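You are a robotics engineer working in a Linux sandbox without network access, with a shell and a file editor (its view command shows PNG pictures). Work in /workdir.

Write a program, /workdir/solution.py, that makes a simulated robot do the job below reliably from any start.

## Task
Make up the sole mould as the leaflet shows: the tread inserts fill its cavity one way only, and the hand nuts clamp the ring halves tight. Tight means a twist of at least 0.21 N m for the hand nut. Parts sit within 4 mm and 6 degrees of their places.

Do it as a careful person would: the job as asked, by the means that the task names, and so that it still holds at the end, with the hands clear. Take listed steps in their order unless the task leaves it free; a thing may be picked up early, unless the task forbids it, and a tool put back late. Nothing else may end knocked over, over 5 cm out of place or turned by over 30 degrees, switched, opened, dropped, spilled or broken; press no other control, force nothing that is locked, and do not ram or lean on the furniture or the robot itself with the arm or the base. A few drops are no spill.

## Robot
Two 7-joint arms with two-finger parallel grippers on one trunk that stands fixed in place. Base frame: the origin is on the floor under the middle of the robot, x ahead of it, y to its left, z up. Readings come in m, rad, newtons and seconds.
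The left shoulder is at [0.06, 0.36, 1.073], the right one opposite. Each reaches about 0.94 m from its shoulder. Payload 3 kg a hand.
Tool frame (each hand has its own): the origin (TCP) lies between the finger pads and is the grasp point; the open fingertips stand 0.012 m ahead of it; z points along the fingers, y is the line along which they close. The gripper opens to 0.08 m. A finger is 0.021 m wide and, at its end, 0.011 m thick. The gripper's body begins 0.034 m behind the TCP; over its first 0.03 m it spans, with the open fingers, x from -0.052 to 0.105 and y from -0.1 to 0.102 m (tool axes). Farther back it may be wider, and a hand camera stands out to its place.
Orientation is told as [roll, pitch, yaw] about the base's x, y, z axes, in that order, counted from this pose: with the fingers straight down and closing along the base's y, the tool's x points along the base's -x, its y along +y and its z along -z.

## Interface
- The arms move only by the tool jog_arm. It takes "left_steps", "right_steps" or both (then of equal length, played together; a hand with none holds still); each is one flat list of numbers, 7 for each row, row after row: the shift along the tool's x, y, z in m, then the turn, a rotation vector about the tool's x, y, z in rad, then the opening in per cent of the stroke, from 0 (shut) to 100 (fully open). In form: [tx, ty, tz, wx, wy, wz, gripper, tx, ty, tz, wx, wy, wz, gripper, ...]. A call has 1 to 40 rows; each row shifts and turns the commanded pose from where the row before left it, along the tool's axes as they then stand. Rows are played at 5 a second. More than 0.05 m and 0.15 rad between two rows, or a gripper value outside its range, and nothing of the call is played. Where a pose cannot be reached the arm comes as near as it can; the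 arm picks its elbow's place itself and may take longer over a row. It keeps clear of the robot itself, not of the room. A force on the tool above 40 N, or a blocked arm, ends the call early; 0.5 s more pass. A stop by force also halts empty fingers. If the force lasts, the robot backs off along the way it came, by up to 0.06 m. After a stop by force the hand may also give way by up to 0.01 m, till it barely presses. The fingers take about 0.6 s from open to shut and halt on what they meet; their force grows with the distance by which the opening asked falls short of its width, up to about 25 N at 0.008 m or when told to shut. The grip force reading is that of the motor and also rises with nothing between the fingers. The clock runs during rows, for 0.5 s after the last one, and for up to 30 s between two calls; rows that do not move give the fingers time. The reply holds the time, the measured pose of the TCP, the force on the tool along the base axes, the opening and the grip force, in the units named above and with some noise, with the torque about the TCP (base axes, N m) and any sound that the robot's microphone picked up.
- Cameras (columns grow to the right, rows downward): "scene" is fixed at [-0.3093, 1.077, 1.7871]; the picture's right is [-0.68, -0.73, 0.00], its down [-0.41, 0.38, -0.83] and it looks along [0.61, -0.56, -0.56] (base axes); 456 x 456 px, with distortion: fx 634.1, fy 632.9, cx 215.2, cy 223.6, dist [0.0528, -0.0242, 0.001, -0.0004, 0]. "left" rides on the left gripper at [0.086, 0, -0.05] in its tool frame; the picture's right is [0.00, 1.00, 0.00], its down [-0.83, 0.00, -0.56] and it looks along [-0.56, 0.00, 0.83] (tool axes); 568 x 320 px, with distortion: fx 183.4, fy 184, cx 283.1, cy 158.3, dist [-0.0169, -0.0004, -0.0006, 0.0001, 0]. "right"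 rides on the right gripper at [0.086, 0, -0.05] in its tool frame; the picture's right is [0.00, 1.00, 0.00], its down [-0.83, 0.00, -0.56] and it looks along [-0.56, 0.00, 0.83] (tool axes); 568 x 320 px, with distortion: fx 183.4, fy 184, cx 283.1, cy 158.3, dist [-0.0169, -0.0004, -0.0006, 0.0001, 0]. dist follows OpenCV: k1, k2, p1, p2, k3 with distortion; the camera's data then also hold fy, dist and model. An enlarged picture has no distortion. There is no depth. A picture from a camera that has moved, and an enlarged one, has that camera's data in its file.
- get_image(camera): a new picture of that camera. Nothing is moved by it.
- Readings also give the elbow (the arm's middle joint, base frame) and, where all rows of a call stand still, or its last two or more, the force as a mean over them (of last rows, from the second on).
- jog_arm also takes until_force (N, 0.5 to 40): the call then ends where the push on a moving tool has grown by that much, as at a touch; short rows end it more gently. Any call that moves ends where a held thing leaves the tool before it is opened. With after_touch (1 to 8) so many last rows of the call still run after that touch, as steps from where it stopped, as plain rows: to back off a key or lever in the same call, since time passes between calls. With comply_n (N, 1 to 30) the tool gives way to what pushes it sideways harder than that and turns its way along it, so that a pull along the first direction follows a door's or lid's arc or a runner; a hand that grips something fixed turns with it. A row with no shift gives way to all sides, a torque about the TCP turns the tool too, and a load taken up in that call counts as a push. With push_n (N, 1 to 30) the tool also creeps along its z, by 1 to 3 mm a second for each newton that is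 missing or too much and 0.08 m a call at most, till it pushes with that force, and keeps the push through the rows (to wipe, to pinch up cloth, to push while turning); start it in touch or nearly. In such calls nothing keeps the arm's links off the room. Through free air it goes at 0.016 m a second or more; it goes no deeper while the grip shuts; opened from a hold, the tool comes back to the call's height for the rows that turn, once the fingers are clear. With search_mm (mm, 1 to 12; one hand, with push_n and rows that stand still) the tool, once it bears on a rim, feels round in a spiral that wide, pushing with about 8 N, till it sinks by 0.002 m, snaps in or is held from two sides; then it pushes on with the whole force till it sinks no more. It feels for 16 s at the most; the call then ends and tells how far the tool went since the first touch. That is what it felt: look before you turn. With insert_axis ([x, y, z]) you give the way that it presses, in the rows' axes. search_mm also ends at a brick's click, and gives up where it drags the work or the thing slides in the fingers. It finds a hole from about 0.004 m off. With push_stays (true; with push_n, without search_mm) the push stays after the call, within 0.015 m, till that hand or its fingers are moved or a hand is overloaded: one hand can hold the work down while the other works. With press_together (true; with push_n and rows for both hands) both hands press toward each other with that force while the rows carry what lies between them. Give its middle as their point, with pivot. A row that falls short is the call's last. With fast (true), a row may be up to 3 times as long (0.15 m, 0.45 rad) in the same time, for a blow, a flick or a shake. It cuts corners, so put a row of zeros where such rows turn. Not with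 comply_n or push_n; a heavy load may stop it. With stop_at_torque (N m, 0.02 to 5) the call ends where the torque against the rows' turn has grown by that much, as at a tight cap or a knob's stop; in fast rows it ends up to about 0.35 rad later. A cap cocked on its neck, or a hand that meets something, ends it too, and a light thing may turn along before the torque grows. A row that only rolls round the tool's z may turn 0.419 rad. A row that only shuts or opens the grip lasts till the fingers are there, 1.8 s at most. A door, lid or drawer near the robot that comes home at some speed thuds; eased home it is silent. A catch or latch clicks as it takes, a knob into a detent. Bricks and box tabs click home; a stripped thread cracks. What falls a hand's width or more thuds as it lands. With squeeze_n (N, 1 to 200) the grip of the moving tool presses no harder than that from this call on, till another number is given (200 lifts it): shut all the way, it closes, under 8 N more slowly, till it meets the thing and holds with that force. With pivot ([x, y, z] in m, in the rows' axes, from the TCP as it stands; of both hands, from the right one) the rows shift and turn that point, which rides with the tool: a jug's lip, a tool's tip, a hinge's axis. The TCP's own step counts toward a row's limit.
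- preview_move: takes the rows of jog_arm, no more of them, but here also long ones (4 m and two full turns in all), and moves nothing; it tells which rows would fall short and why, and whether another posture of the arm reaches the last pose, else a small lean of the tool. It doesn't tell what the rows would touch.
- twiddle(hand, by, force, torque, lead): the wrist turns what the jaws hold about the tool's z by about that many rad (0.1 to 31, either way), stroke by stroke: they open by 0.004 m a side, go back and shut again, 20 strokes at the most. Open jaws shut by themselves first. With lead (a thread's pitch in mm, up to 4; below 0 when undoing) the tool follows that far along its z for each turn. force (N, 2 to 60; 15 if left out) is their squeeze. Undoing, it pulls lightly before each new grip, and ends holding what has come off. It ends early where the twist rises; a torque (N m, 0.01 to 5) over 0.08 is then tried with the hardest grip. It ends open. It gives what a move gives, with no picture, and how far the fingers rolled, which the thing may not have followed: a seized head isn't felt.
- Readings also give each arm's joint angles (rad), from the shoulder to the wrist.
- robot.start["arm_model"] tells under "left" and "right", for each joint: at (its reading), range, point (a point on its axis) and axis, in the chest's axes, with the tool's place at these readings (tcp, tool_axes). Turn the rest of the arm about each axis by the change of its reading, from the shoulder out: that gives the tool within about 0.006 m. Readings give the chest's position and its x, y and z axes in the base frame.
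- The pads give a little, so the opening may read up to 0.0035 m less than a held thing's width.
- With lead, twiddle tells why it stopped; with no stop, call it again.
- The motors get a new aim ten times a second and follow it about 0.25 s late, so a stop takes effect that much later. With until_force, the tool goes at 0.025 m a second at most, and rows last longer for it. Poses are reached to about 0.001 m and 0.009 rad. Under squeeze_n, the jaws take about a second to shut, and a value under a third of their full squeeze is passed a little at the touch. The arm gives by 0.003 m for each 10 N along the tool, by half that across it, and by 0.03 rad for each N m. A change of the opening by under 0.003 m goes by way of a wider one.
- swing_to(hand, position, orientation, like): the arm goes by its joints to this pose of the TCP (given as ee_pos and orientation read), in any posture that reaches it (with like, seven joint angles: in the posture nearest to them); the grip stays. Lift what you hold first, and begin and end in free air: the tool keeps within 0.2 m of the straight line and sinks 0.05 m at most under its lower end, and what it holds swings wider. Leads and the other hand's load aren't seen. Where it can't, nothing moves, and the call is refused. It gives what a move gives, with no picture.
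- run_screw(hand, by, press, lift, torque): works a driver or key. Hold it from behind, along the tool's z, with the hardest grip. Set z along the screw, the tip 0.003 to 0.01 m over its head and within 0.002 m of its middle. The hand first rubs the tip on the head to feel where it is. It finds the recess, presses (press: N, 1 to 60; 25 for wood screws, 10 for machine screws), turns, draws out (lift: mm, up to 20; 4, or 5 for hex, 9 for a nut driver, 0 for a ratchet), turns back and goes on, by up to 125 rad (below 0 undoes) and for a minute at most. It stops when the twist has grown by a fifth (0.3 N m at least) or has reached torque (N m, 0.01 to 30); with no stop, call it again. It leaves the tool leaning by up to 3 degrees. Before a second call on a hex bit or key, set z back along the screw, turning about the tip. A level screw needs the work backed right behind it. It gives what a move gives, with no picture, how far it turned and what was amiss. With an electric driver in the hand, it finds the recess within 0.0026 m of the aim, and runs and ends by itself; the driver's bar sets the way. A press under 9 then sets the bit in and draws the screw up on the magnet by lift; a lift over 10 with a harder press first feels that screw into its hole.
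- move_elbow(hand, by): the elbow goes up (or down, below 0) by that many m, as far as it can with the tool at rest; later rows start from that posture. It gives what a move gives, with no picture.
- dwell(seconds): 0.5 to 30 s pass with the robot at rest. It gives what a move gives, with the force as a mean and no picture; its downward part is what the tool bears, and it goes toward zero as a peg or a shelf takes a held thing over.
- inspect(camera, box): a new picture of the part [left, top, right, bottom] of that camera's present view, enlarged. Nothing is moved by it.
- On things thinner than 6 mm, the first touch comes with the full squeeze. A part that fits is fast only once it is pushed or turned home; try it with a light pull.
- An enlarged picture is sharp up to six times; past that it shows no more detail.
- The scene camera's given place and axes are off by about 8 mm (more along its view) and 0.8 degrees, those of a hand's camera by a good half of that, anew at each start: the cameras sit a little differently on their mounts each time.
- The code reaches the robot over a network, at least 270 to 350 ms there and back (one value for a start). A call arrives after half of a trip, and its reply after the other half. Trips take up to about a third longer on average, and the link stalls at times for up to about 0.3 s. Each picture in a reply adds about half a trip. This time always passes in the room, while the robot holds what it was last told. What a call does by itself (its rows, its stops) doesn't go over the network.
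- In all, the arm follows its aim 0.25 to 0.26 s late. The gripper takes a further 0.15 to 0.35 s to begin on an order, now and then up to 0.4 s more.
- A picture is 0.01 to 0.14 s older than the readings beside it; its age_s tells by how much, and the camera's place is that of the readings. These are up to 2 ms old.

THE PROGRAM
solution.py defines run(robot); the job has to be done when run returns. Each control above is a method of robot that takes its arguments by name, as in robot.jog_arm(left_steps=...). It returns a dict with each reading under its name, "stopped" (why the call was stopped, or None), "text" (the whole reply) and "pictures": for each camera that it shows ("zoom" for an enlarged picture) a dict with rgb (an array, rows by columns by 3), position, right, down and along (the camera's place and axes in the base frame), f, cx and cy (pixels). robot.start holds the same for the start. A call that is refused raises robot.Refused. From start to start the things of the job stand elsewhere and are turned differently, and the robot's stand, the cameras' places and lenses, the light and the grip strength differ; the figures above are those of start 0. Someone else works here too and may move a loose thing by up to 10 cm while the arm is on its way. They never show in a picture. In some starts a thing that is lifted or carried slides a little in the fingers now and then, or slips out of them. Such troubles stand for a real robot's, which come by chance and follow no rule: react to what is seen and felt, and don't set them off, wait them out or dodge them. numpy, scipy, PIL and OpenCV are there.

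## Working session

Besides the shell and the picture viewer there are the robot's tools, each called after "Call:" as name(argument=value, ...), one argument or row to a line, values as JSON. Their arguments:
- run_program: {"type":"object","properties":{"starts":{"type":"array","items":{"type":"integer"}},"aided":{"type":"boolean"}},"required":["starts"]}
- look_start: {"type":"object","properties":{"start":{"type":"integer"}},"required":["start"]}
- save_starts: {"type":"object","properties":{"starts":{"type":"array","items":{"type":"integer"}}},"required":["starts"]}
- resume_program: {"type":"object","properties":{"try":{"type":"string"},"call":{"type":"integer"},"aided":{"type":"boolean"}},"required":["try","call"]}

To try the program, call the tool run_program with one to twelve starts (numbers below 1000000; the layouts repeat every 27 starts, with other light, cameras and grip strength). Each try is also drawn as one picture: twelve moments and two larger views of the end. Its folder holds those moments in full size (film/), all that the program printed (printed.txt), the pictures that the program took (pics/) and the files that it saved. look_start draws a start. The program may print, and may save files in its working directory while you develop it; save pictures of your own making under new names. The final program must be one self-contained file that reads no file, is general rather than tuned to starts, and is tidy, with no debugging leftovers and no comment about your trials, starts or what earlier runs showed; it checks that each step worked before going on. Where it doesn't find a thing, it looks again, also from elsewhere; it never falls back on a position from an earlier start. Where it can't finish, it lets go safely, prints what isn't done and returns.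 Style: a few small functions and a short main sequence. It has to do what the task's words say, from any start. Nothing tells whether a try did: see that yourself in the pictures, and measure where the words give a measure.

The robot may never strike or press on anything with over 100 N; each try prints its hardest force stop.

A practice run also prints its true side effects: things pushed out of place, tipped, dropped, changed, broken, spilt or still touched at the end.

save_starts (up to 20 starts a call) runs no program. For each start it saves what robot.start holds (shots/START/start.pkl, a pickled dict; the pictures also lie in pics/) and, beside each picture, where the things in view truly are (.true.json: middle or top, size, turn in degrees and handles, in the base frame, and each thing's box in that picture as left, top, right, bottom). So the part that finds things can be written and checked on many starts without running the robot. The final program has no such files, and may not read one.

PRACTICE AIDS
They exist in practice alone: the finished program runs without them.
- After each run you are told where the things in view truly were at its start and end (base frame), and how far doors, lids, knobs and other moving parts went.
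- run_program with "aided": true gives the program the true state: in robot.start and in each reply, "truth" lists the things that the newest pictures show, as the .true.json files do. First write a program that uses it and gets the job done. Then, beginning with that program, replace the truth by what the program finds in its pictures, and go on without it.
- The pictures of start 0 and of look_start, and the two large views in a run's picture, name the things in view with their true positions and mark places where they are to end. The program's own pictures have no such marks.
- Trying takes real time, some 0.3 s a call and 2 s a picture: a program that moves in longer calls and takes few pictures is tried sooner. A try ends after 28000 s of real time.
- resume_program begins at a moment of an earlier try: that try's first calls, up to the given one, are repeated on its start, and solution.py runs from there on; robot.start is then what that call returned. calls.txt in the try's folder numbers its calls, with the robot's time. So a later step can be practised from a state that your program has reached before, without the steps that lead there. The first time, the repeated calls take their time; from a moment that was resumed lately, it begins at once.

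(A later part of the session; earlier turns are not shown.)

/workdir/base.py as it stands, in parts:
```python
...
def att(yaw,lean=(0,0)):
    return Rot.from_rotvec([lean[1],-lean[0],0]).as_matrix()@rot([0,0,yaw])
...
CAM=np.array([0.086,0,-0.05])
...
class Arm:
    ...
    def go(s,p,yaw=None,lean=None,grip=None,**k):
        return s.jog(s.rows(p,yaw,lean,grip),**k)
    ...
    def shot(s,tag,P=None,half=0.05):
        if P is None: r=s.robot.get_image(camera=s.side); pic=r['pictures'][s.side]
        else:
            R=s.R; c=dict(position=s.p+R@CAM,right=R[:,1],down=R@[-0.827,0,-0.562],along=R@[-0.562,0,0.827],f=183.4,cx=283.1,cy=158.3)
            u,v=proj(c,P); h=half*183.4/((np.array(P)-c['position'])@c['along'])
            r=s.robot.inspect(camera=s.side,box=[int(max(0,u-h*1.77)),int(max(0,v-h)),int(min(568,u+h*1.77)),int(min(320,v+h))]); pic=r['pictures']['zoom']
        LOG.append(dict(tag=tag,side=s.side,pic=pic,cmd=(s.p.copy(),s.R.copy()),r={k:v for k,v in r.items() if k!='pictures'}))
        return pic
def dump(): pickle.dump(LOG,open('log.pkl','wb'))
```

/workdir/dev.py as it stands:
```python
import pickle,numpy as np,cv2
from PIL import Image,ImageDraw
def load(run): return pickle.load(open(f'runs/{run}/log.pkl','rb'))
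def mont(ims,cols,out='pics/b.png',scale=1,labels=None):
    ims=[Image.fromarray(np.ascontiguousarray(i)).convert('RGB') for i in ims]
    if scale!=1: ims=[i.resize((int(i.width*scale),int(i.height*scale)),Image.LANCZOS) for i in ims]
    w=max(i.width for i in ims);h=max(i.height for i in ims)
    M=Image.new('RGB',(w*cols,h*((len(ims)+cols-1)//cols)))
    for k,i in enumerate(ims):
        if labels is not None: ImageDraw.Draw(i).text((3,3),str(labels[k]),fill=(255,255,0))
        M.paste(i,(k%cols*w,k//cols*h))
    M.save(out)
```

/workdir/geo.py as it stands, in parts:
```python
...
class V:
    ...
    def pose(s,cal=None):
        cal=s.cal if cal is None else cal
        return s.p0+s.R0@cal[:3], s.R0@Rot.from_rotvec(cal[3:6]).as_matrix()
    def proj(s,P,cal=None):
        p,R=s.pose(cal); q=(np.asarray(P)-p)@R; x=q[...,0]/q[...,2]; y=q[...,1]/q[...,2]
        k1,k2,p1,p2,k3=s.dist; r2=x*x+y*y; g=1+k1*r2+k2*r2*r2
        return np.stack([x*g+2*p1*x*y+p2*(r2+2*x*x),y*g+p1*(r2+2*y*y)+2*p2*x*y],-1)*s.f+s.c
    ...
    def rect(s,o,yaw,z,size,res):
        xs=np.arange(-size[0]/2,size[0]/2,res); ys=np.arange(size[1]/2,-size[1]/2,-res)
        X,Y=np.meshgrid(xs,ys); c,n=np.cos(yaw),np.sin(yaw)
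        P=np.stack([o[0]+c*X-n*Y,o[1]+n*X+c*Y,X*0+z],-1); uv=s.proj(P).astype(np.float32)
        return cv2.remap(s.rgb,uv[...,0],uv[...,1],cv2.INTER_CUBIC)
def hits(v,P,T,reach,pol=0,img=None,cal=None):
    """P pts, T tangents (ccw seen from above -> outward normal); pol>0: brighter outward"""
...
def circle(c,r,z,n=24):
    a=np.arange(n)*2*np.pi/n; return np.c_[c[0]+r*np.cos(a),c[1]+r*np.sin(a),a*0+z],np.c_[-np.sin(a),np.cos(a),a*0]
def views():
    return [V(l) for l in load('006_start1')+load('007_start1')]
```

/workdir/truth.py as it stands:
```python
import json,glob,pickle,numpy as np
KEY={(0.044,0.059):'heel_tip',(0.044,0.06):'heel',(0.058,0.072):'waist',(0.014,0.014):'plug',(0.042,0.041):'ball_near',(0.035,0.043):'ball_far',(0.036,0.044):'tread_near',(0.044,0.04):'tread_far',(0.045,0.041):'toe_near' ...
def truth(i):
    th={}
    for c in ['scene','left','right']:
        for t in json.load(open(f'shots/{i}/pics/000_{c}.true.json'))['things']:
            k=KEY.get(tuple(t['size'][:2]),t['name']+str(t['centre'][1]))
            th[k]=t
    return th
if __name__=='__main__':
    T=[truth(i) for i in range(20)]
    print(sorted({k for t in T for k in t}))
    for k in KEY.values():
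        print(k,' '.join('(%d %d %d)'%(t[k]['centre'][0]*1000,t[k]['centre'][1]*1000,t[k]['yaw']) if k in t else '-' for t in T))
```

View /workdir/pics/b.png

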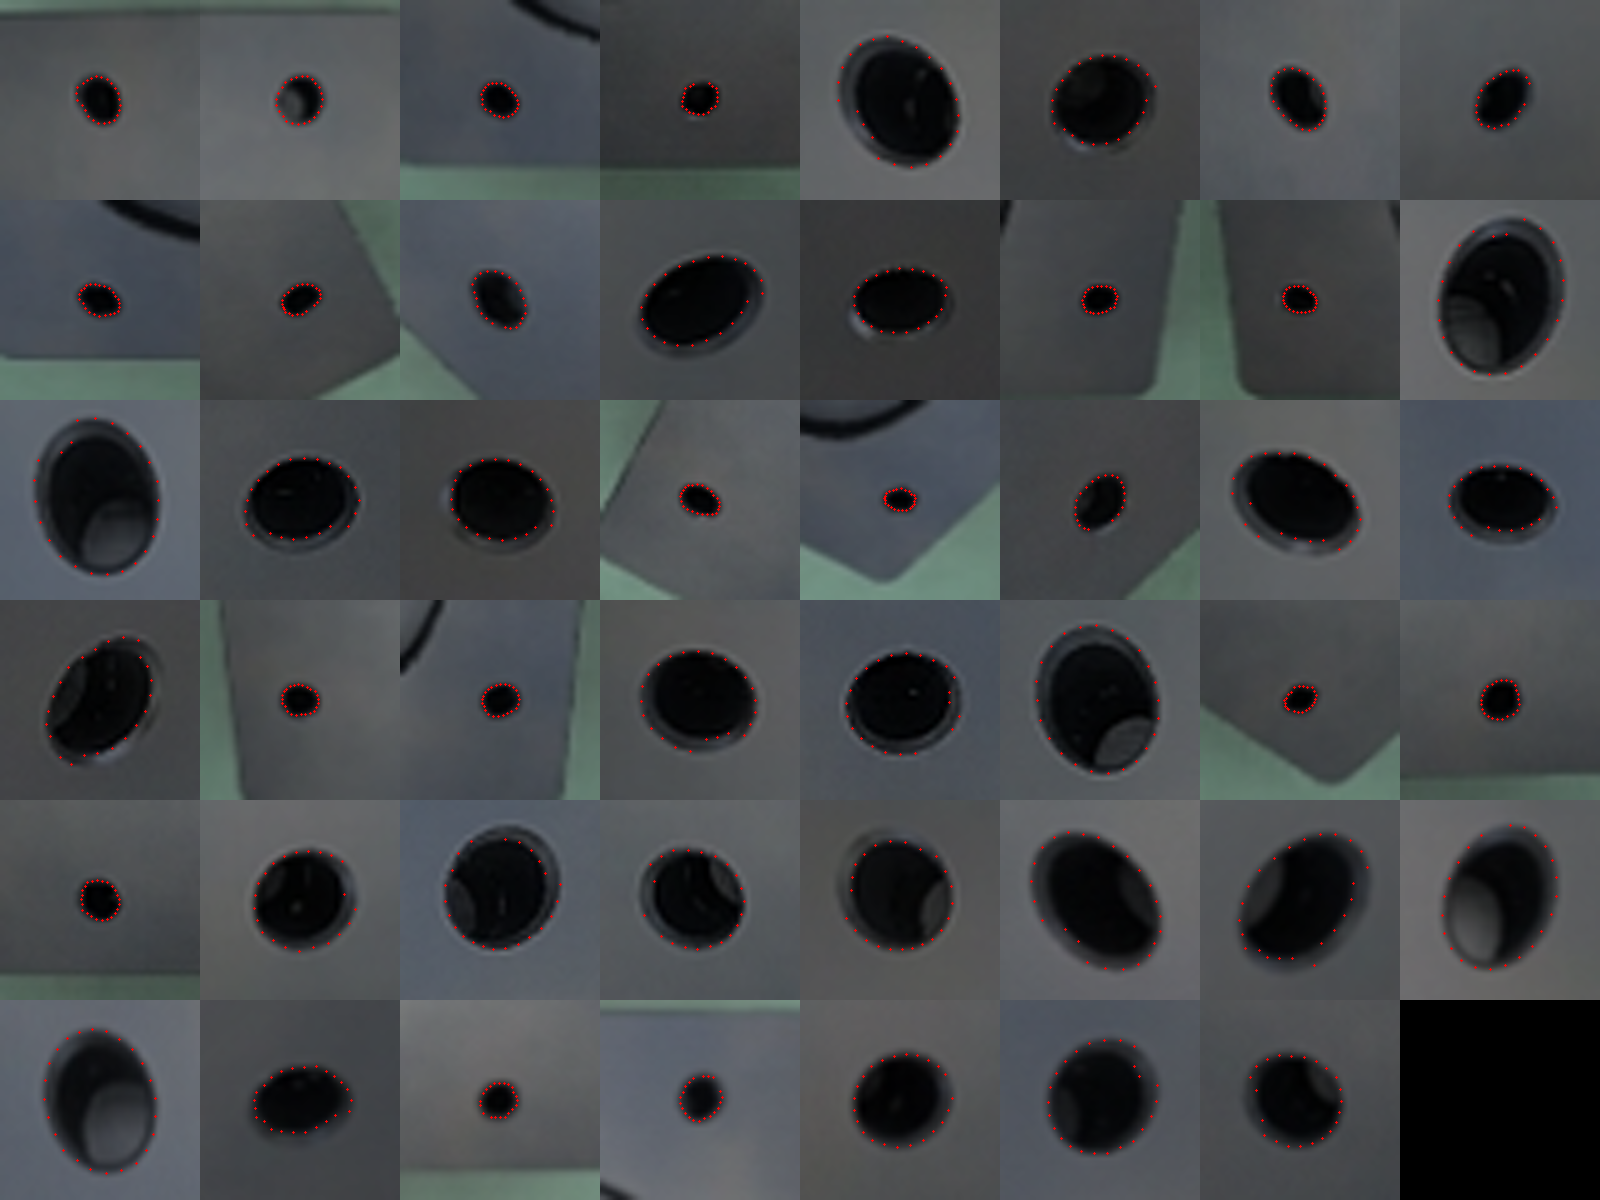

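```bash
cd /workdir; cat > ba.py <<'E'
from geo import *
A=views(); W=[v for v in A if v.tag in('mouldz','mould','ins','blue','red','tray')]
def rim(x):
    c,yaw,a,b,z=x[12:14],x[14],x[15],x[16],x[17]
    s=np.linspace(-1,1,61); t=np.linspace(-1,1,31); one=lambda s:np.ones_like(s)
    P=np.r_[np.c_[s*0.15,-b*one(s)],np.c_[a*one(t),t*0.07],np.c_[s*0.15,b*one(s)],np.c_[-a*one(t),t*0.07]]
    T=np.r_[np.tile([1,0],(61,1)),np.tile([0,1],(31,1)),np.tile([-1,0],(61,1)),np.tile([0,-1],(31,1))]
    keep=abs(P[:,1])>0.016
    R=np.array([[np.cos(yaw),-np.sin(yaw)],[np.sin(yaw),np.cos(yaw)]])
    return np.c_[P@R.T+c,z*np.ones(len(P))][keep],np.c_[T@R.T,np.zeros(len(P))][keep]
x=np.r_[np.zeros(12),0.685,0,-np.pi/2,0.165,0.081,0.77,0,0]
for v in W:
    f=v.rgb.astype(np.float32); v.g=cv2.GaussianBlur(f[...,1]-0.5*f[...,0]-0.5*f[...,2],(0,0),0.7); v.y=cv2.GaussianBlur(f[...,1],(0,0),0.5)
cal=lambda v,x:x[:6] if v.side=='left' else x[6:12]
for mm,im in((7,'g'),(3,'g'),(1.5,'y'),(1,'y')):
    obs=[]; P,T=rim(x)
    for v in W:
        c=v.pose(cal(v,x))[0]; N=np.c_[T[:,1],-T[:,0],T[:,2]]
        front=((P-c)@v.R0[:,2])>0.05
        reach=max(1.5,mm*1e-3*v.f[0]/0.25)
        u,n,w=hits(v,P,T,reach,1,getattr(v,im),cal(v,x)); out=map_coordinates(v.g,(u+n*2.5).T[::-1],order=1)
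        ok=(w>3)&(((P-c)*N).sum(1)>0.005)&front&(out>12)&(map_coordinates(v.g,(u-n*2.5).T[::-1],order=1)<6)
        if ok.sum()>8: obs.append((v,u[ok],n[ok],np.where(ok)[0]))
    def res(x,sep=False):
        P,T=rim(x); out=[((v.proj(P[i],cal(v,x))+(x[18:20] if v.tag!='mouldz' else 0)-u)*n).sum(1) for v,u,n,i in obs]
        return out if sep else np.concatenate(out)
    s=least_squares(res,x,loss='soft_l1',f_scale=0.2,x_scale=np.r_[np.ones(18)*1e-3,1,1]); x=s.x
    print(x[:6]*1e3,x[6:12]*1e3,x[12:14]*1e3,np.degrees(x[14]),x[15:18]*1e3,x[18:],np.std(s.fun),np.median(abs(s.fun)))
for (v,u,n,i),r in zip(obs,res(x,True)):
    print(v.side[0],v.tag,len(r),r.mean().round(2),r.std().round(2),end=' | ')
np.save('cal1.npy',x[:12])
E
python3 ba.py
```

```text
[-3.3366  3.6968  5.8009 -1.4236  4.7072 -0.0739] [ 1.9363  0.3877 -1.5372 -1.5558 -9.7946 -2.7043] [689.3533  -0.7881] -89.94585834747532 [163.296   81.0359 769.7907] [-0.1866 -0.3424] 0.8672351487756282 0.3130852245945063
[-3.226   2.8132  6.6647 -2.0415  3.9515  0.1486] [ 1.8634  0.0407 -0.2891 -1.2619 -9.7173 -3.0776] [689.3175  -0.7641] -89.9489708562659 [163.3469  81.0627 768.5066] [-0.2506 -0.37  ] 0.7870815597244156 0.3061132474543682
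[-3.1707  2.6379  6.7031 -2.2947  3.8768 -0.3538] [  2.3386  -0.4342  -0.106   -2.0658 -10.6612  -2.922 ] [689.3834  -0.7631] -89.89339639828584 [163.5692  81.2249 768.1982] [-0.19   -0.3638] 0.4928378714738533 0.22648437849652892
[-3.0179  2.579   6.6754 -2.5766  3.438  -0.7598] [  2.5902  -0.6525  -0.1595  -2.5526 -11.6163  -2.698 ] [689.4008  -0.7956] -89.8787264016552 [163.4699  81.1671 768.3115] [-0.207  -0.3451] 0.3911885058312283 0.21124227860606065
l mould 75 -0.26 0.32 | l mouldz 32 0.29 0.15 | l mouldz 42 0.45 0.46 | l mould 105 0.05 0.18 | l mouldz 63 -0.0 0.16 | l mouldz 65 0.15 0.41 | l mould 124 -0.08 0.35 | l mouldz 32 0.5 0.34 | l mouldz 60 0.45 0.56 | l mould 128 -0.03 0.18 | l mouldz 60 0.27 0.19 | l mouldz 78 0.5 0.35 | l mould 129 -0.19 0.15 | l mouldz 72 -0.17 0.48 | l mouldz 54 -0.18 0.32 | l mould 122 -0.28 0.23 | l mouldz 71 -0.46 0.28 | l mouldz 61 -0.39 0.26 | l mould 131 -0.09 0.22 | l mouldz 74 0.09 0.51 | l mouldz 54 0.06 0.32 | l mould 98 -0.18 0.35 | l mouldz 65 0.0 0.24 | l mouldz 40 0.07 0.09 | l mould 99 -0.07 0.5 | l mouldz 44 0.03 0.09 | l mouldz 47 0.1 0.08 | l ins 44 -0.13 0.1 | l ins 117 0.15 0.17 | l ins 13 0.52 0.07 | l blue 21 -0.15 0.22 | l blue 58 0.01 0.21 | r mould 84 -0.33 0.26 | r mouldz 34 -0.38 0.19 | r mouldz 51 -0.25 0.3 | r mould 24 0.19 0.1 | r mouldz 24 0.57 0.15 | r mould 120 0.01 0.3 | r mouldz 56 0.37 0.3 | r mouldz 66 -0.02 0.76 | r mould 52 -0.02 0.35 | r mouldz 41 -0.21 0.32 | r red 30 -0.0 0.22 | r tray 46 -0.1 0.33 | r tray 94 0.13 0.37 | r tray 24 0.35 0.17 | 
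```

```bash
cd /workdir; cat >> ba.py <<'E'
print()
def run(mask,name):
    def res(y,sep=False):
        x=y[:20]; e=np.zeros(16); e[mask]=y[20:]
        P,T=rim(x); out=[]
        for v,u,n,i in obs:
            c=cal(v,x).copy(); l=v.side=='left'
            q=v.proj(P[i]+(0 if l else e[6:9]),c); z=v.tag=='mouldz'
            q=v.c+(q-v.c)*(1+e[0 if l else 1]+(e[4] if z else 0))+(x[18:20] if not z else e[2:4])
            out.append(((q-u)*n).sum(1)+(e[5] if z else e[9]))
        return out if sep else np.concatenate(out)
    s=least_squares(res,np.r_[x,np.zeros(len(mask))],loss='soft_l1',f_scale=0.2,x_scale='jac'); y=s.x
    print(name,y[:6]*1e3,y[6:12]*1e3,y[12:14]*1e3,np.degrees(y[14]),y[15:18]*1e3,y[18:],np.std(s.fun),np.median(abs(s.fun)))
    return res(y,True)
run([0,1],'f'); run([2,3],'c'); run([5,9],'bias'); run([6,7,8],'arm'); r=run(list(range(10)),'all')
for (v,u,n,i),r in zip(obs,r):
    print(v.side[0],v.tag,len(r),r.mean().round(2),r.std().round(2),end=' | ')
print([ (v.f,v.c) for v in W[:3]])
E
python3 ba.py | tail -7
```

```text
l mould 75 -0.26 0.32 | l mouldz 32 0.29 0.15 | l mouldz 42 0.45 0.46 | l mould 105 0.05 0.18 | l mouldz 63 -0.0 0.16 | l mouldz 65 0.15 0.41 | l mould 124 -0.08 0.35 | l mouldz 32 0.5 0.34 | l mouldz 60 0.45 0.56 | l mould 128 -0.03 0.18 | l mouldz 60 0.27 0.19 | l mouldz 78 0.5 0.35 | l mould 129 -0.19 0.15 | l mouldz 72 -0.17 0.48 | l mouldz 54 -0.18 0.32 | l mould 122 -0.28 0.23 | l mouldz 71 -0.46 0.28 | l mouldz 61 -0.39 0.26 | l mould 131 -0.09 0.22 | l mouldz 74 0.09 0.51 | l mouldz 54 0.06 0.32 | l mould 98 -0.18 0.35 | l mouldz 65 0.0 0.24 | l mouldz 40 0.07 0.09 | l mould 99 -0.07 0.5 | l mouldz 44 0.03 0.09 | l mouldz 47 0.1 0.08 | l ins 44 -0.13 0.1 | l ins 117 0.15 0.17 | l ins 13 0.52 0.07 | l blue 21 -0.15 0.22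 | l blue 58 0.01 0.21 | r mould 84 -0.33 0.26 | r mouldz 34 -0.38 0.19 | r mouldz 51 -0.25 0.3 | r mould 24 0.19 0.1 | r mouldz 24 0.57 0.15 | r mould 120 0.01 0.3 | r mouldz 56 0.37 0.3 | r mouldz 66 -0.02 0.76 | r mould 52 -0.02 0.35 | r mouldz 41 -0.21 0.32 | r red 30 -0.0 0.22 | r tray 46 -0.1 0.33 | r tray 94 0.13 0.37 | r tray 24 0.35 0.17 | 
f [-3.0912  3.2501  7.7763 -0.4494  3.5458 -0.5532] [  2.8237   0.8402   4.412    2.7148 -12.5694  -2.5983] [689.3781  -0.8088] -89.88881168270711 [163.7905  81.3411 768.2862] [-0.2302 -0.3059 -0.0065 -0.02  ] 0.3788444414300573 0.20587329451598418
c [-3.2534  2.954   6.6227 -3.0977  3.099  -0.4623] [  2.283   -0.2614  -0.1712  -3.0413 -11.6773  -2.3954] [689.4021  -0.8013] -89.89373229736889 [163.5314  81.178  768.2251] [-0.4326  0.0413 -0.551   0.9001] 0.38676419081758234 0.20785553083686495
bias [-3.0523  2.6467  6.5849 -2.3103  3.5803 -0.8473] [  2.6299  -0.6893  -0.2984  -2.5549 -11.7614  -2.7793] [689.403   -0.8026] -89.87160424769215 [163.6036  81.318  768.4457] [-0.2184 -0.4369 -0.34   -0.0261] 0.38537240479948887 0.20423990334741177
arm [-3.0138  2.6184  6.7008 -2.375   3.2848 -0.4804] [ 0.8743 -0.7611  0.5503 -1.6866 -8.0828 -1.9752] [689.3649  -0.854 ] -89.9053520496727 [163.5574  81.2238 768.1308] [-0.2102 -0.3084  0.0008  0.0003 -0.0011] 0.35611249623744007 0.1863085391558394
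all [-3.3862  3.298   8.1434 -0.2326  3.3152 -0.4976] [ 0.5496 -0.6021  1.2425 -0.6191 -8.3784 -2.0488] [689.3623  -0.8888] -89.89503615588941 [163.7982  81.387  768.3364] [-0.4869 -0.4229 -0.0088 -0.0036 -0.6458  0.0418  0.0011 -0.2177  0.0008  0.0003 -0.0016  0.1161] 0.34168825073963077 0.17734723334052377
l mould 75 -0.23 0.32 | l mouldz 32 0.27 0.15 | l mouldz 42 0.34 0.34 | l mould 105 0.08 0.12 | l mouldz 63 -0.05 0.16 | l mouldz 65 0.01 0.28 | l mould 124 -0.01 0.33 | l mouldz 32 0.64 0.1 | l mouldz 60 0.29 0.63 | l mould 128 0.02 0.19 | l mouldz 60 0.17 0.25 | l mouldz 78 0.35 0.34 | l mould 129 -0.1 0.14 | l mouldz 72 -0.23 0.4 | l mouldz 54 -0.16 0.25 | l mould 122 -0.2 0.23 | l mouldz 71 -0.5 0.38 | l mouldz 61 -0.52 0.27 | l mould 131 -0.01 0.2 | l mouldz 74 0.01 0.48 | l mouldz 54 0.04 0.33 | l mould 98 -0.09 0.37 | l mouldz 65 -0.08 0.21 | l mouldz 40 -0.04 0.09 | l mould 99 -0.01 0.47 | l mouldz 44 0.02 0.09 | l mouldz 47 0.11 0.09 | l ins 44 -0.18 0.11 | l ins 117 0.11 0.17 | l ins 13 0.38 0.07 | l blue 21 0.06 0.18 | l blue 58 0.05 0.18 | r mould 84 -0.02 0.2 | r mouldz 34 0.07 0.16 | r mouldz 51 0.17 0.25 | r mould 24 -0.0 0.09 | r mouldz 24 -0.11 0.13 | r mould 120 0.03 0.23 | r mouldz 56 0.11 0.19 | r mouldz 66 -0.15 0.59 | r mould 52 0.11 0.22 | r mouldz 41 -0.1 0.3 | r red 30 0.1 0.15 | r tray 46 0.03 0.11 | r tray 94 0.14 0.4 | r tray 24 -0.03 0.12 | [(array([183.4, 184. ]), array([283.1, 158.3])), (array([464.1, 464.1]), array([550.1, 241.9])), (array([474.3, 474.3]), array([193. , 241.3]))]
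```

```bash
cd /workdir; cat > r1.py <<'E'
from geo import *
from truth import truth
cal=np.load('cal1.npy'); L=[V(l) for l in load('007_start1')]
for v in L: v.cal=cal[:6] if v.side=='left' else cal[6:]
T=truth(1)
names=['heel_tip','heel','waist','plug','ball_near','ball_far','tread_near','tread_far','toe_near','toe_far']
def vs(n): 
    i=names.index(n); return [v for v in L if v.tag.endswith('insert%d'%i)]
if __name__=='__main__':
  ims=[]
  for n in names:
    if n=='plug': continue
    t=T[n]; w=vs(n); w=(w+w)[:2]+w[-1:]
    for v in w:
        im=v.rect(t['centre'],np.radians(t['yaw']),0.748,(0.084,0.084),0.0003).copy()
        a,b=np.array(t['size'][:2])/2/0.0003; cv2.rectangle(im,(int(140-a),int(140-b)),(int(140+a),int(140+b)),(255,0,0),1); ims.append(im)
  mont(ims,6)
E
python3 r1.py
```

```text
(no output)
```

View /workdir/pics/b.png

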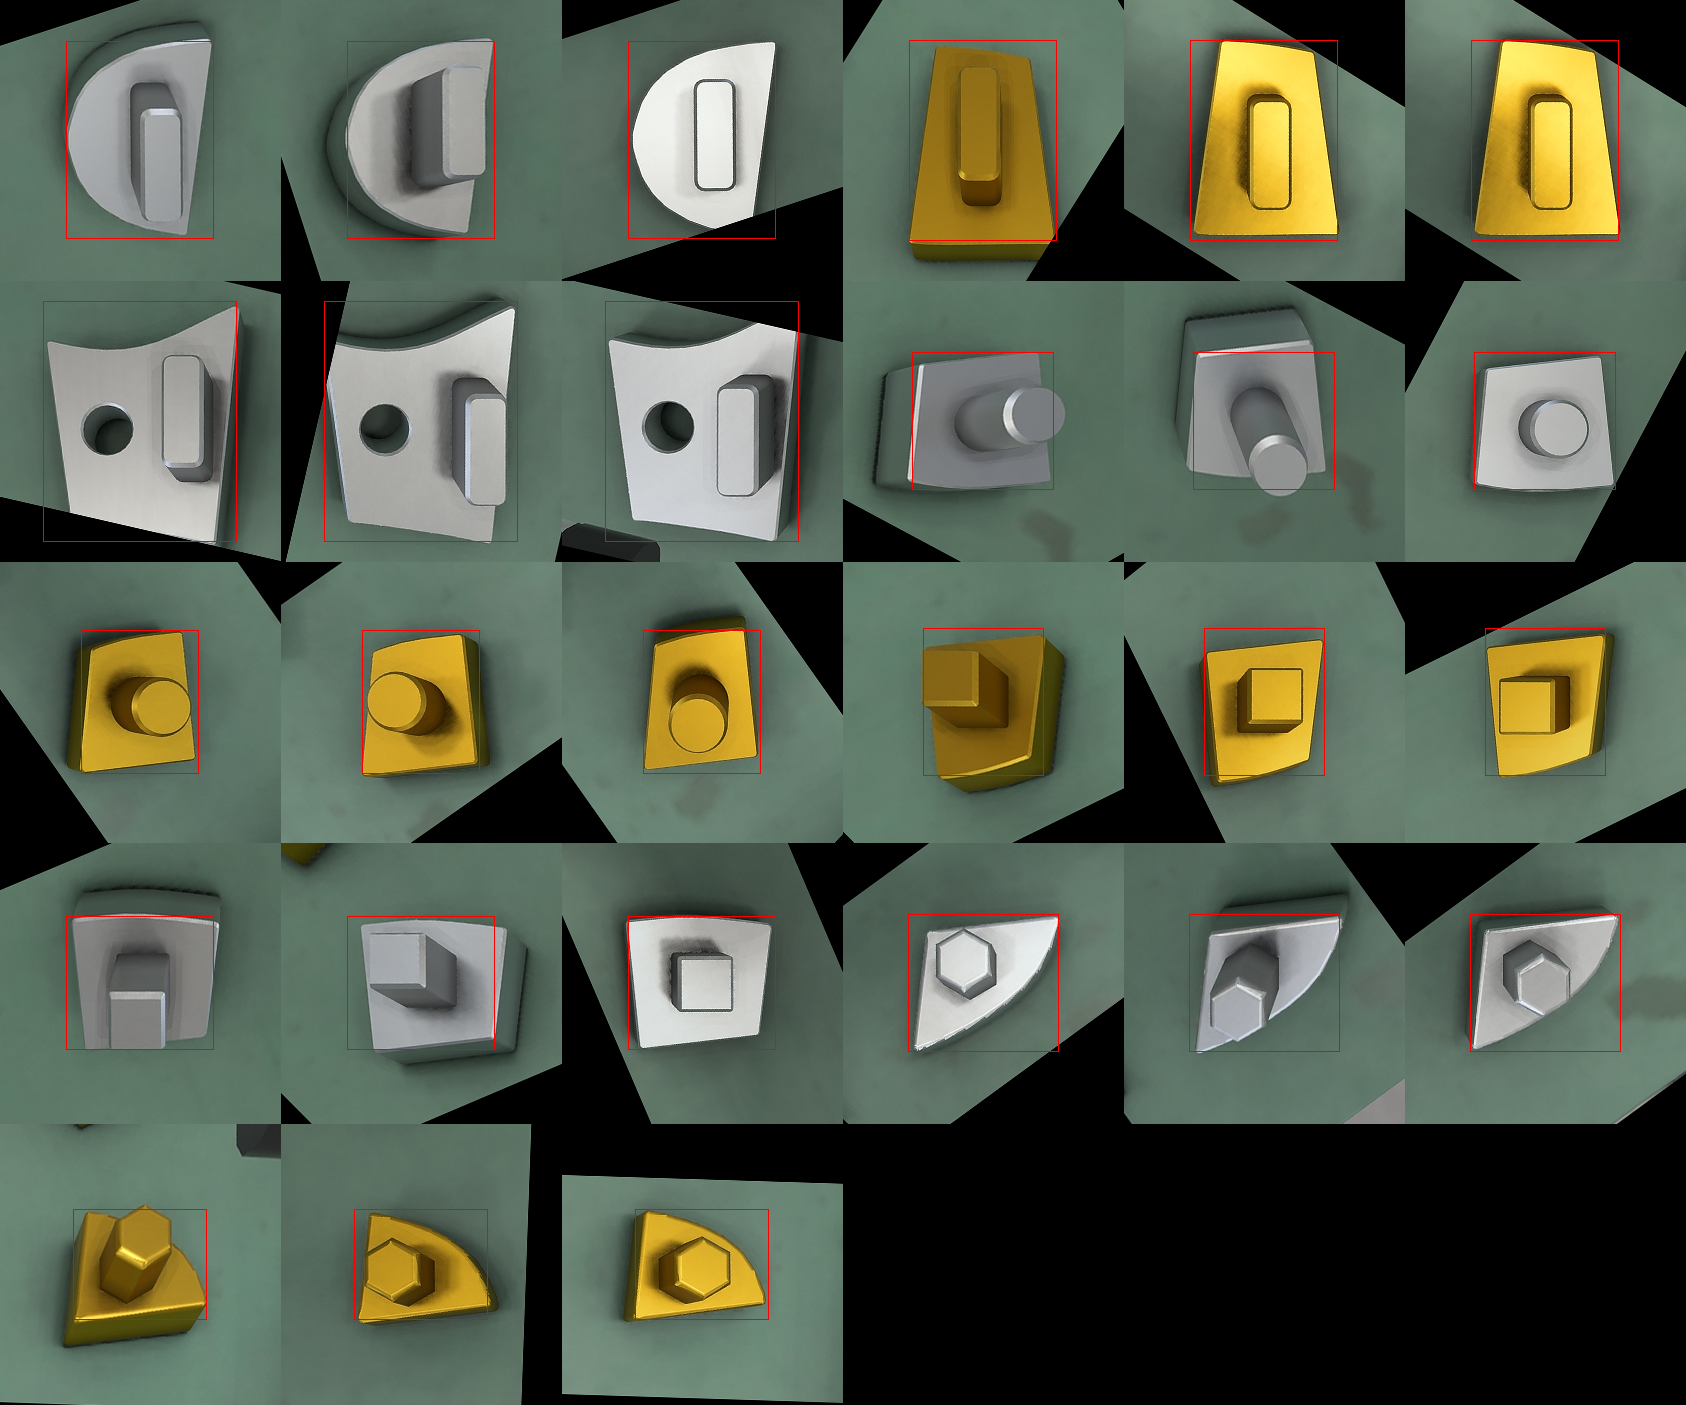

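```bash
cd /workdir; cat base.py > solution.py; cat >> solution.py <<'E'
def above(A,xy,z,yaw):
    R=att(yaw,(0.597,0)); A.go(np.array([xy[0],xy[1],z])-R@CAM,yaw,(0.597,0)); A.robot.dwell(seconds=0.5)
def run(robot):
    L,R=Arm(robot,'left'),Arm(robot,'right')
    T={'%s%d'%(t['name'],i):np.array(t['centre']) for i,t in enumerate(robot.start['truth'])}
    ins={k:v for k,v in T.items() if 'insert' in k}
    R.go([0.55,-0.4,1.05])
    for k,v in ins.items():
        above(L,v,0.895,-np.pi); L.shot(k,v,0.045)
    above(L,(0.69,0.0),0.99,-np.pi); L.shot('mould')
    for dy in (-0.12,-0.04,0.04,0.12):
        for dx in (-0.04,0.04): L.shot('mouldz',np.array([0.69+dx,dy,0.768]),0.046)
    for dy in (-0.125,0.125):
        above(L,(0.63,dy),0.92,-np.pi); L.shot('hole',np.array([0.63,dy,0.768]),0.03)
    above(L,(0.87,0.06),0.95,-np.pi); L.shot('blue')
    for dy in (-0.11,-0.04,0.04,0.11): L.shot('bluez',np.array([0.892-dy*0.24,0.049+dy,0.755]),0.052)
    # side views with the tool leaning so that the camera looks flat
    L.go((0.60,0.05,0.90),0,(0.3,0)); L.go((0.60,0.05,0.85),0,(0.45,0)); robot.dwell(seconds=0.5); L.shot('side')
    L.shot('sidez',np.array([0.63,0.046,0.78]),0.02); L.shot('sidez',np.array([0.75,0.046,0.78]),0.03); L.shot('sidez',np.array([0.87,0.03,0.76]),0.04)
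    L.go((0.6,0.4,1.0),0,(0,0))
    above(R,(0.89,-0.276),0.95,np.pi); R.shot('red')
    for dy in (-0.11,-0.04,0.04,0.11): R.shot('redz',np.array([0.912-dy*0.17,-0.276+dy,0.755]),0.052)
    R.go((0.6,-0.315,0.92),0,(0.3,0)); R.go((0.6,-0.315,0.83),0,(0.45,0)); robot.dwell(seconds=0.5); R.shot('side')
    for P in [(0.698,-0.27,0.77),(0.645,-0.275,0.765),(0.645,-0.35,0.765)]: R.shot('sidez',np.array(P),0.025)
    # fingers of the left hand, seen by the right
    R.go((0.6,-0.3,1.0),0,(0,0)); L.go((0.6,0.1,0.95),0,(0,0),30); R.go((0.6,-0.07,1.0),1.57,(0,0.7)); robot.dwell(seconds=0.5)
    R.shot('fing'); R.shot('fingz',L.p,0.03); L.shot('own',L.p,0.03)
    L.go(L.p,1.57,(0,0),30); robot.dwell(seconds=0.5); R.shot('fing'); R.shot('fingz',L.p,0.03)
    dump()
E
```

```text
(no output)
```

Call:
run_program(
  starts=[1],
  aided=true,
)

```text
start 1: the program ran to its end; ended at 113 s after 85 calls; force stops 0; side effects: none; picture: runs/008_start1/film.png
truly, at the start (base frame, m): heel tip insert middle [0.722, 0.331, 0.75], turned 72.0 degrees; heel insert middle [0.843, 0.251, 0.75], turned -58.0 degrees; waist insert middle [0.634, 0.417, 0.75], turned -77.0 degrees; size plug middle [0.645, -0.32, 0.767], turned -83.0 degrees; ball insert middle [0.931, 0.32, 0.75], turned 28.0 degrees; ball insert middle [0.648, 0.25, 0.75], turned -35.0 degrees; tread insert middle [0.739, 0.42, 0.75], turned -116.0 degrees; tread insert middle [0.833, 0.336, 0.75], turned 157.0 degrees; toe insert middle [0.61, 0.324, 0.75], turned -126.0 degrees; toe insert middle [0.755, 0.238, 0.75], turned -88.0 degrees; guide pillar middle [0.698, -0.249, 0.763], turned -90.0 degrees; guide pillar middle [0.698, -0.293, 0.763], turned -90.0 degrees; guide pillar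 middle [0.698, -0.337, 0.763], turned -90.0 degrees; guide pillar middle [0.698, -0.381, 0.763], turned -90.0 degrees; ring half middle [0.892, 0.049, 0.755], turned -76.0 degrees; ring half middle [0.912, -0.276, 0.755], turned -80.0 degrees
truly, at the end (base frame, m): heel tip insert middle [0.722, 0.331, 0.75], turned 72.0 degrees; heel insert middle [0.843, 0.251, 0.75], turned -58.0 degrees; waist insert middle [0.634, 0.417, 0.75], turned -77.0 degrees; size plug middle [0.645, -0.32, 0.767], turned -83.0 degrees; ball insert middle [0.931, 0.32, 0.75], turned 28.0 degrees; ball insert middle [0.648, 0.25, 0.75], turned -35.0 degrees; tread insert middle [0.739, 0.42, 0.75], turned -116.0 degrees; tread insert middle [0.833, 0.336, 0.75], turned 157.0 degrees; toe insert middle [0.61, 0.324, 0.75], turned -126.0 degrees; toe insert middle [0.755, 0.238, 0.75], turned -88.0 degrees; guide pillar middle [0.698, -0.249, 0.763], turned -90.0 degrees; guide pillar middle [0.698, -0.293, 0.763], turned -90.0 degrees; guide pillar middle [0.698, -0.337, 0.763], turned -90.0 degrees; guide pillar middle [0.698, -0.381, 0.763], turned -90.0 degrees; ring half middle [0.892, 0.049, 0.755], turned -76.0 degrees; ring half middle [0.912, -0.276, 0.755], turned -80.0 degrees
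```

```bash
cd /workdir; python3 -c "
from dev import *
L=load('008_start1')
for i,l in enumerate(L): print(i,l['tag'],end='; ')
ids=[i for i,l in enumerate(L) if l['tag'] in ('sidez','fing','fingz','own','hole')]
mont([L[i]['pic']['rgb'] for i in ids],3,labels=ids)
"
```

```text
0 heel tip insert0; 1 heel insert1; 2 waist insert2; 3 ball insert4; 4 ball insert5; 5 tread insert6; 6 tread insert7; 7 toe insert8; 8 toe insert9; 9 mould; 10 mouldz; 11 mouldz; 12 mouldz; 13 mouldz; 14 mouldz; 15 mouldz; 16 mouldz; 17 mouldz; 18 hole; 19 hole; 20 blue; 21 bluez; 22 bluez; 23 bluez; 24 bluez; 25 side; 26 sidez; 27 sidez; 28 sidez; 29 red; 30 redz; 31 redz; 32 redz; 33 redz; 34 side; 35 sidez; 36 sidez; 37 sidez; 38 fing; 39 fingz; 40 own; 41 fing; 42 fingz; 
```

View /workdir/pics/b.png

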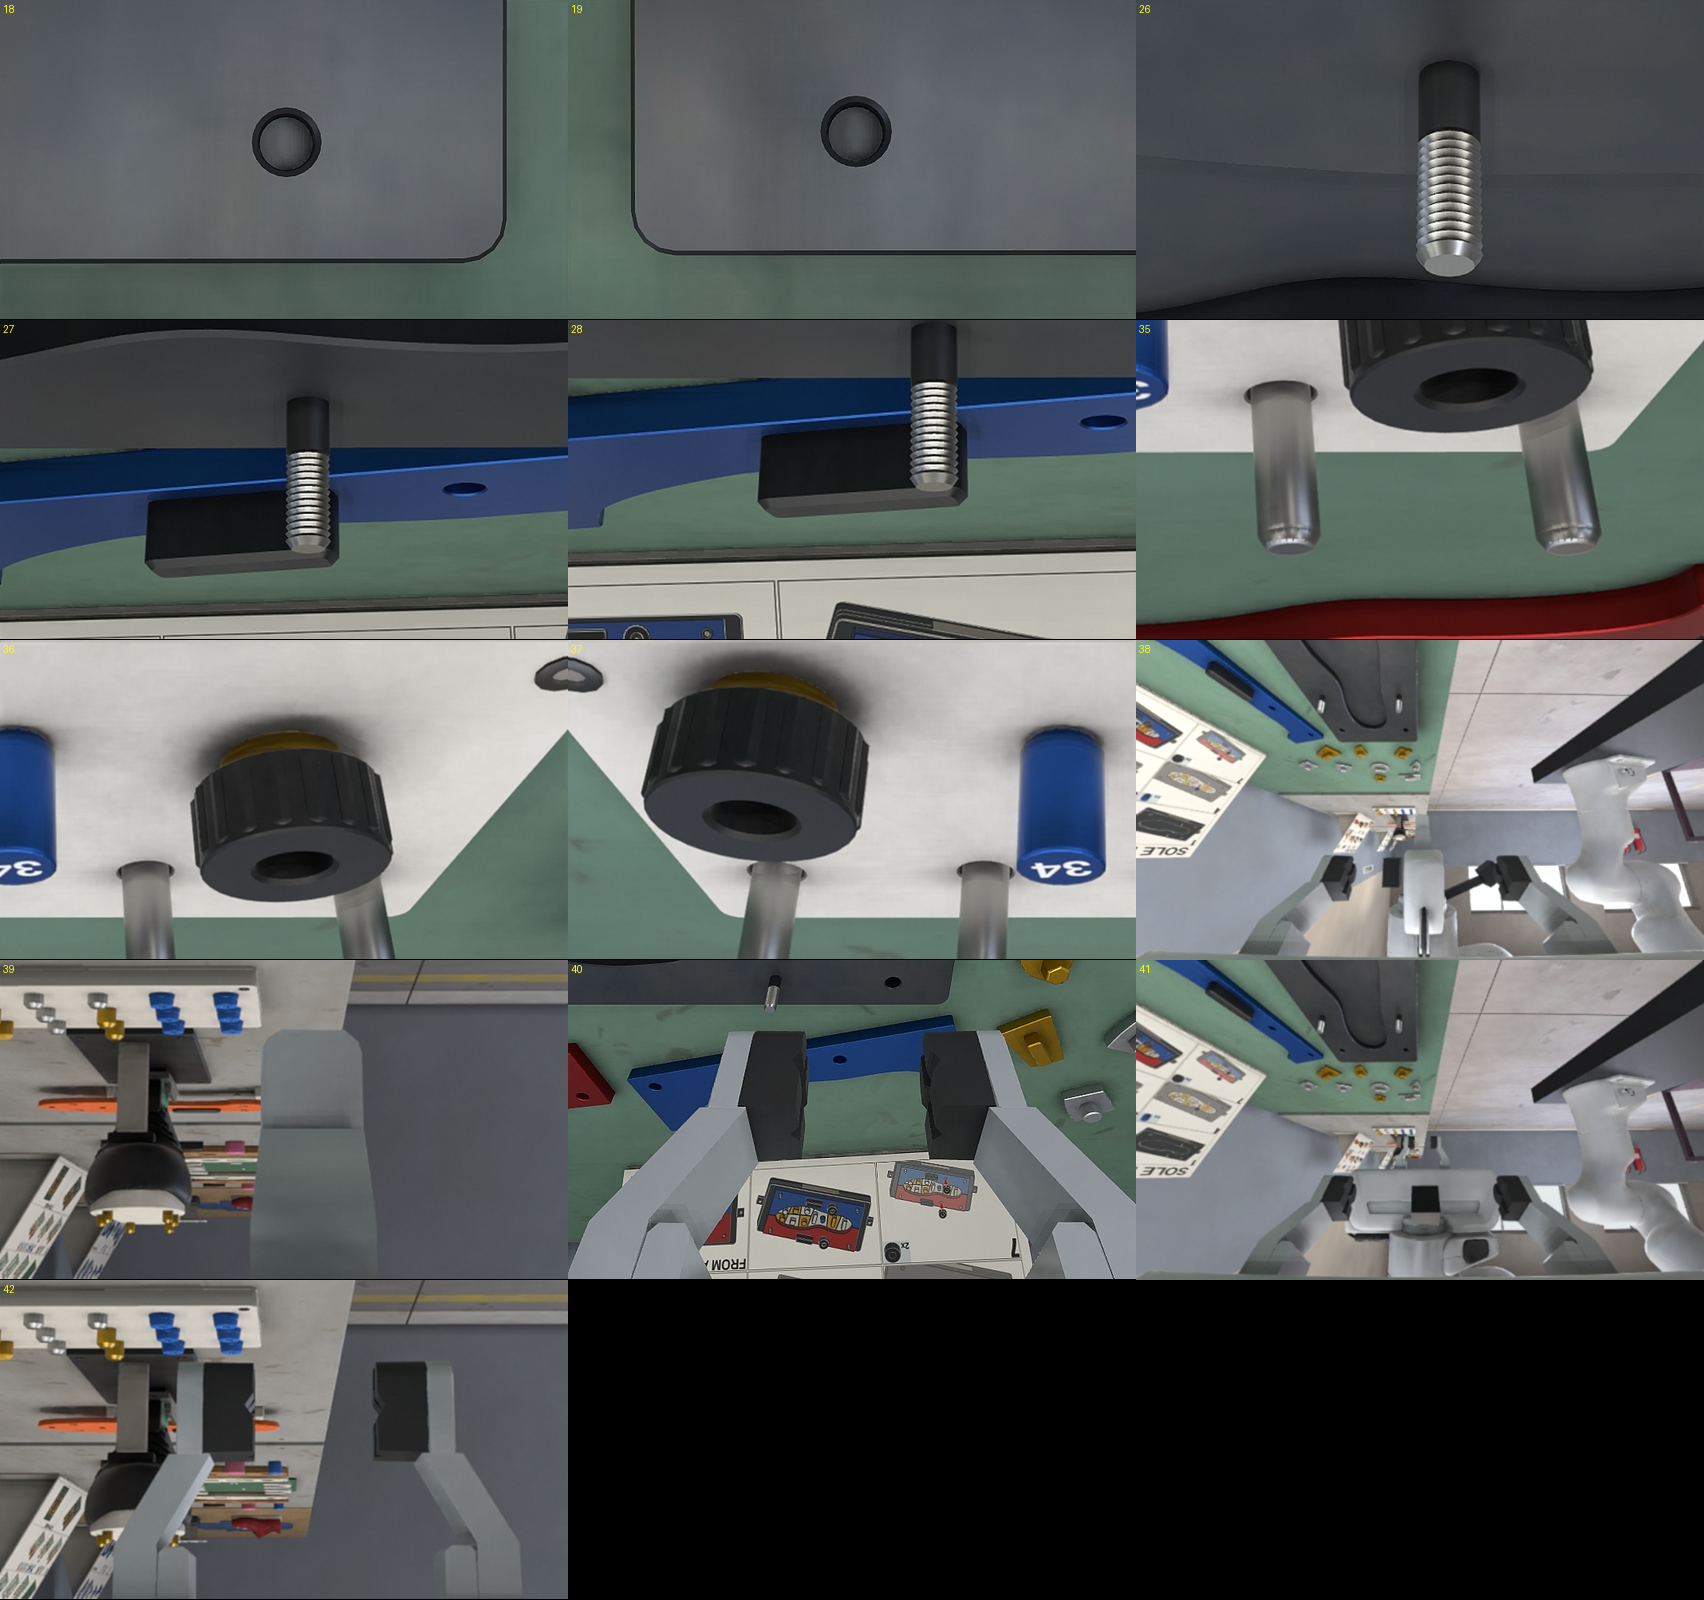

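```bash
cd /workdir; cat > r2.py <<'E'
from geo import *
from truth import truth
cal=np.load('cal1.npy'); L=[V(l) for l in load('008_start1')]
for v in L: v.cal=cal[:6] if v.side=='left' else cal[6:]
T=truth(1)
names=['heel_tip','heel','waist','ball_near','ball_far','tread_near','tread_far','toe_near','toe_far']
def mosaic(vs,*a):
    out=None
    for v in vs:
        im=v.rect(*a); out=im if out is None else np.where((out.min(2)==0)[...,None]|(cv2.erode(out.max(2),np.ones((7,7)))==0)[...,None],im,out)
    return out
def grid(im,res,step=0.01):
    im=im.copy(); h,w=im.shape[:2]
    for k in range(-30,31):
        for j in range(-30,31):
            cv2.circle(im,(int(round(w/2+k*step/res)),int(round(h/2+j*step/res))),2 if k==0 or j==0 else 1,(255,0,255),-1)
    return im
if __name__=='__main__':
    ims=[grid(L[i].rect(T[n]['centre'],np.radians(T[n]['yaw']),0.748,(0.08,0.08),0.0002),0.0002) for i,n in enumerate(names)]
    mont(ims,4)
    a=(0.35,0.18),0.00025
    mont([grid(mosaic(L[10:18],(0.6894,-0.0008),-np.pi/2,0.768,*a),a[1]),
      np.vstack([grid(mosaic(L[21:25],T['blue']['centre'],np.radians(T['blue']['yaw']),0.752,(0.35,0.1),a[1]),a[1]),
      grid(mosaic(L[30:34],T['red']['centre'],np.radians(T['red']['yaw']),0.752,(0.35,0.1),a[1]),a[1])])],1,'pics/a.png')
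E
python3 r2.py
```

```text
(no output)
```

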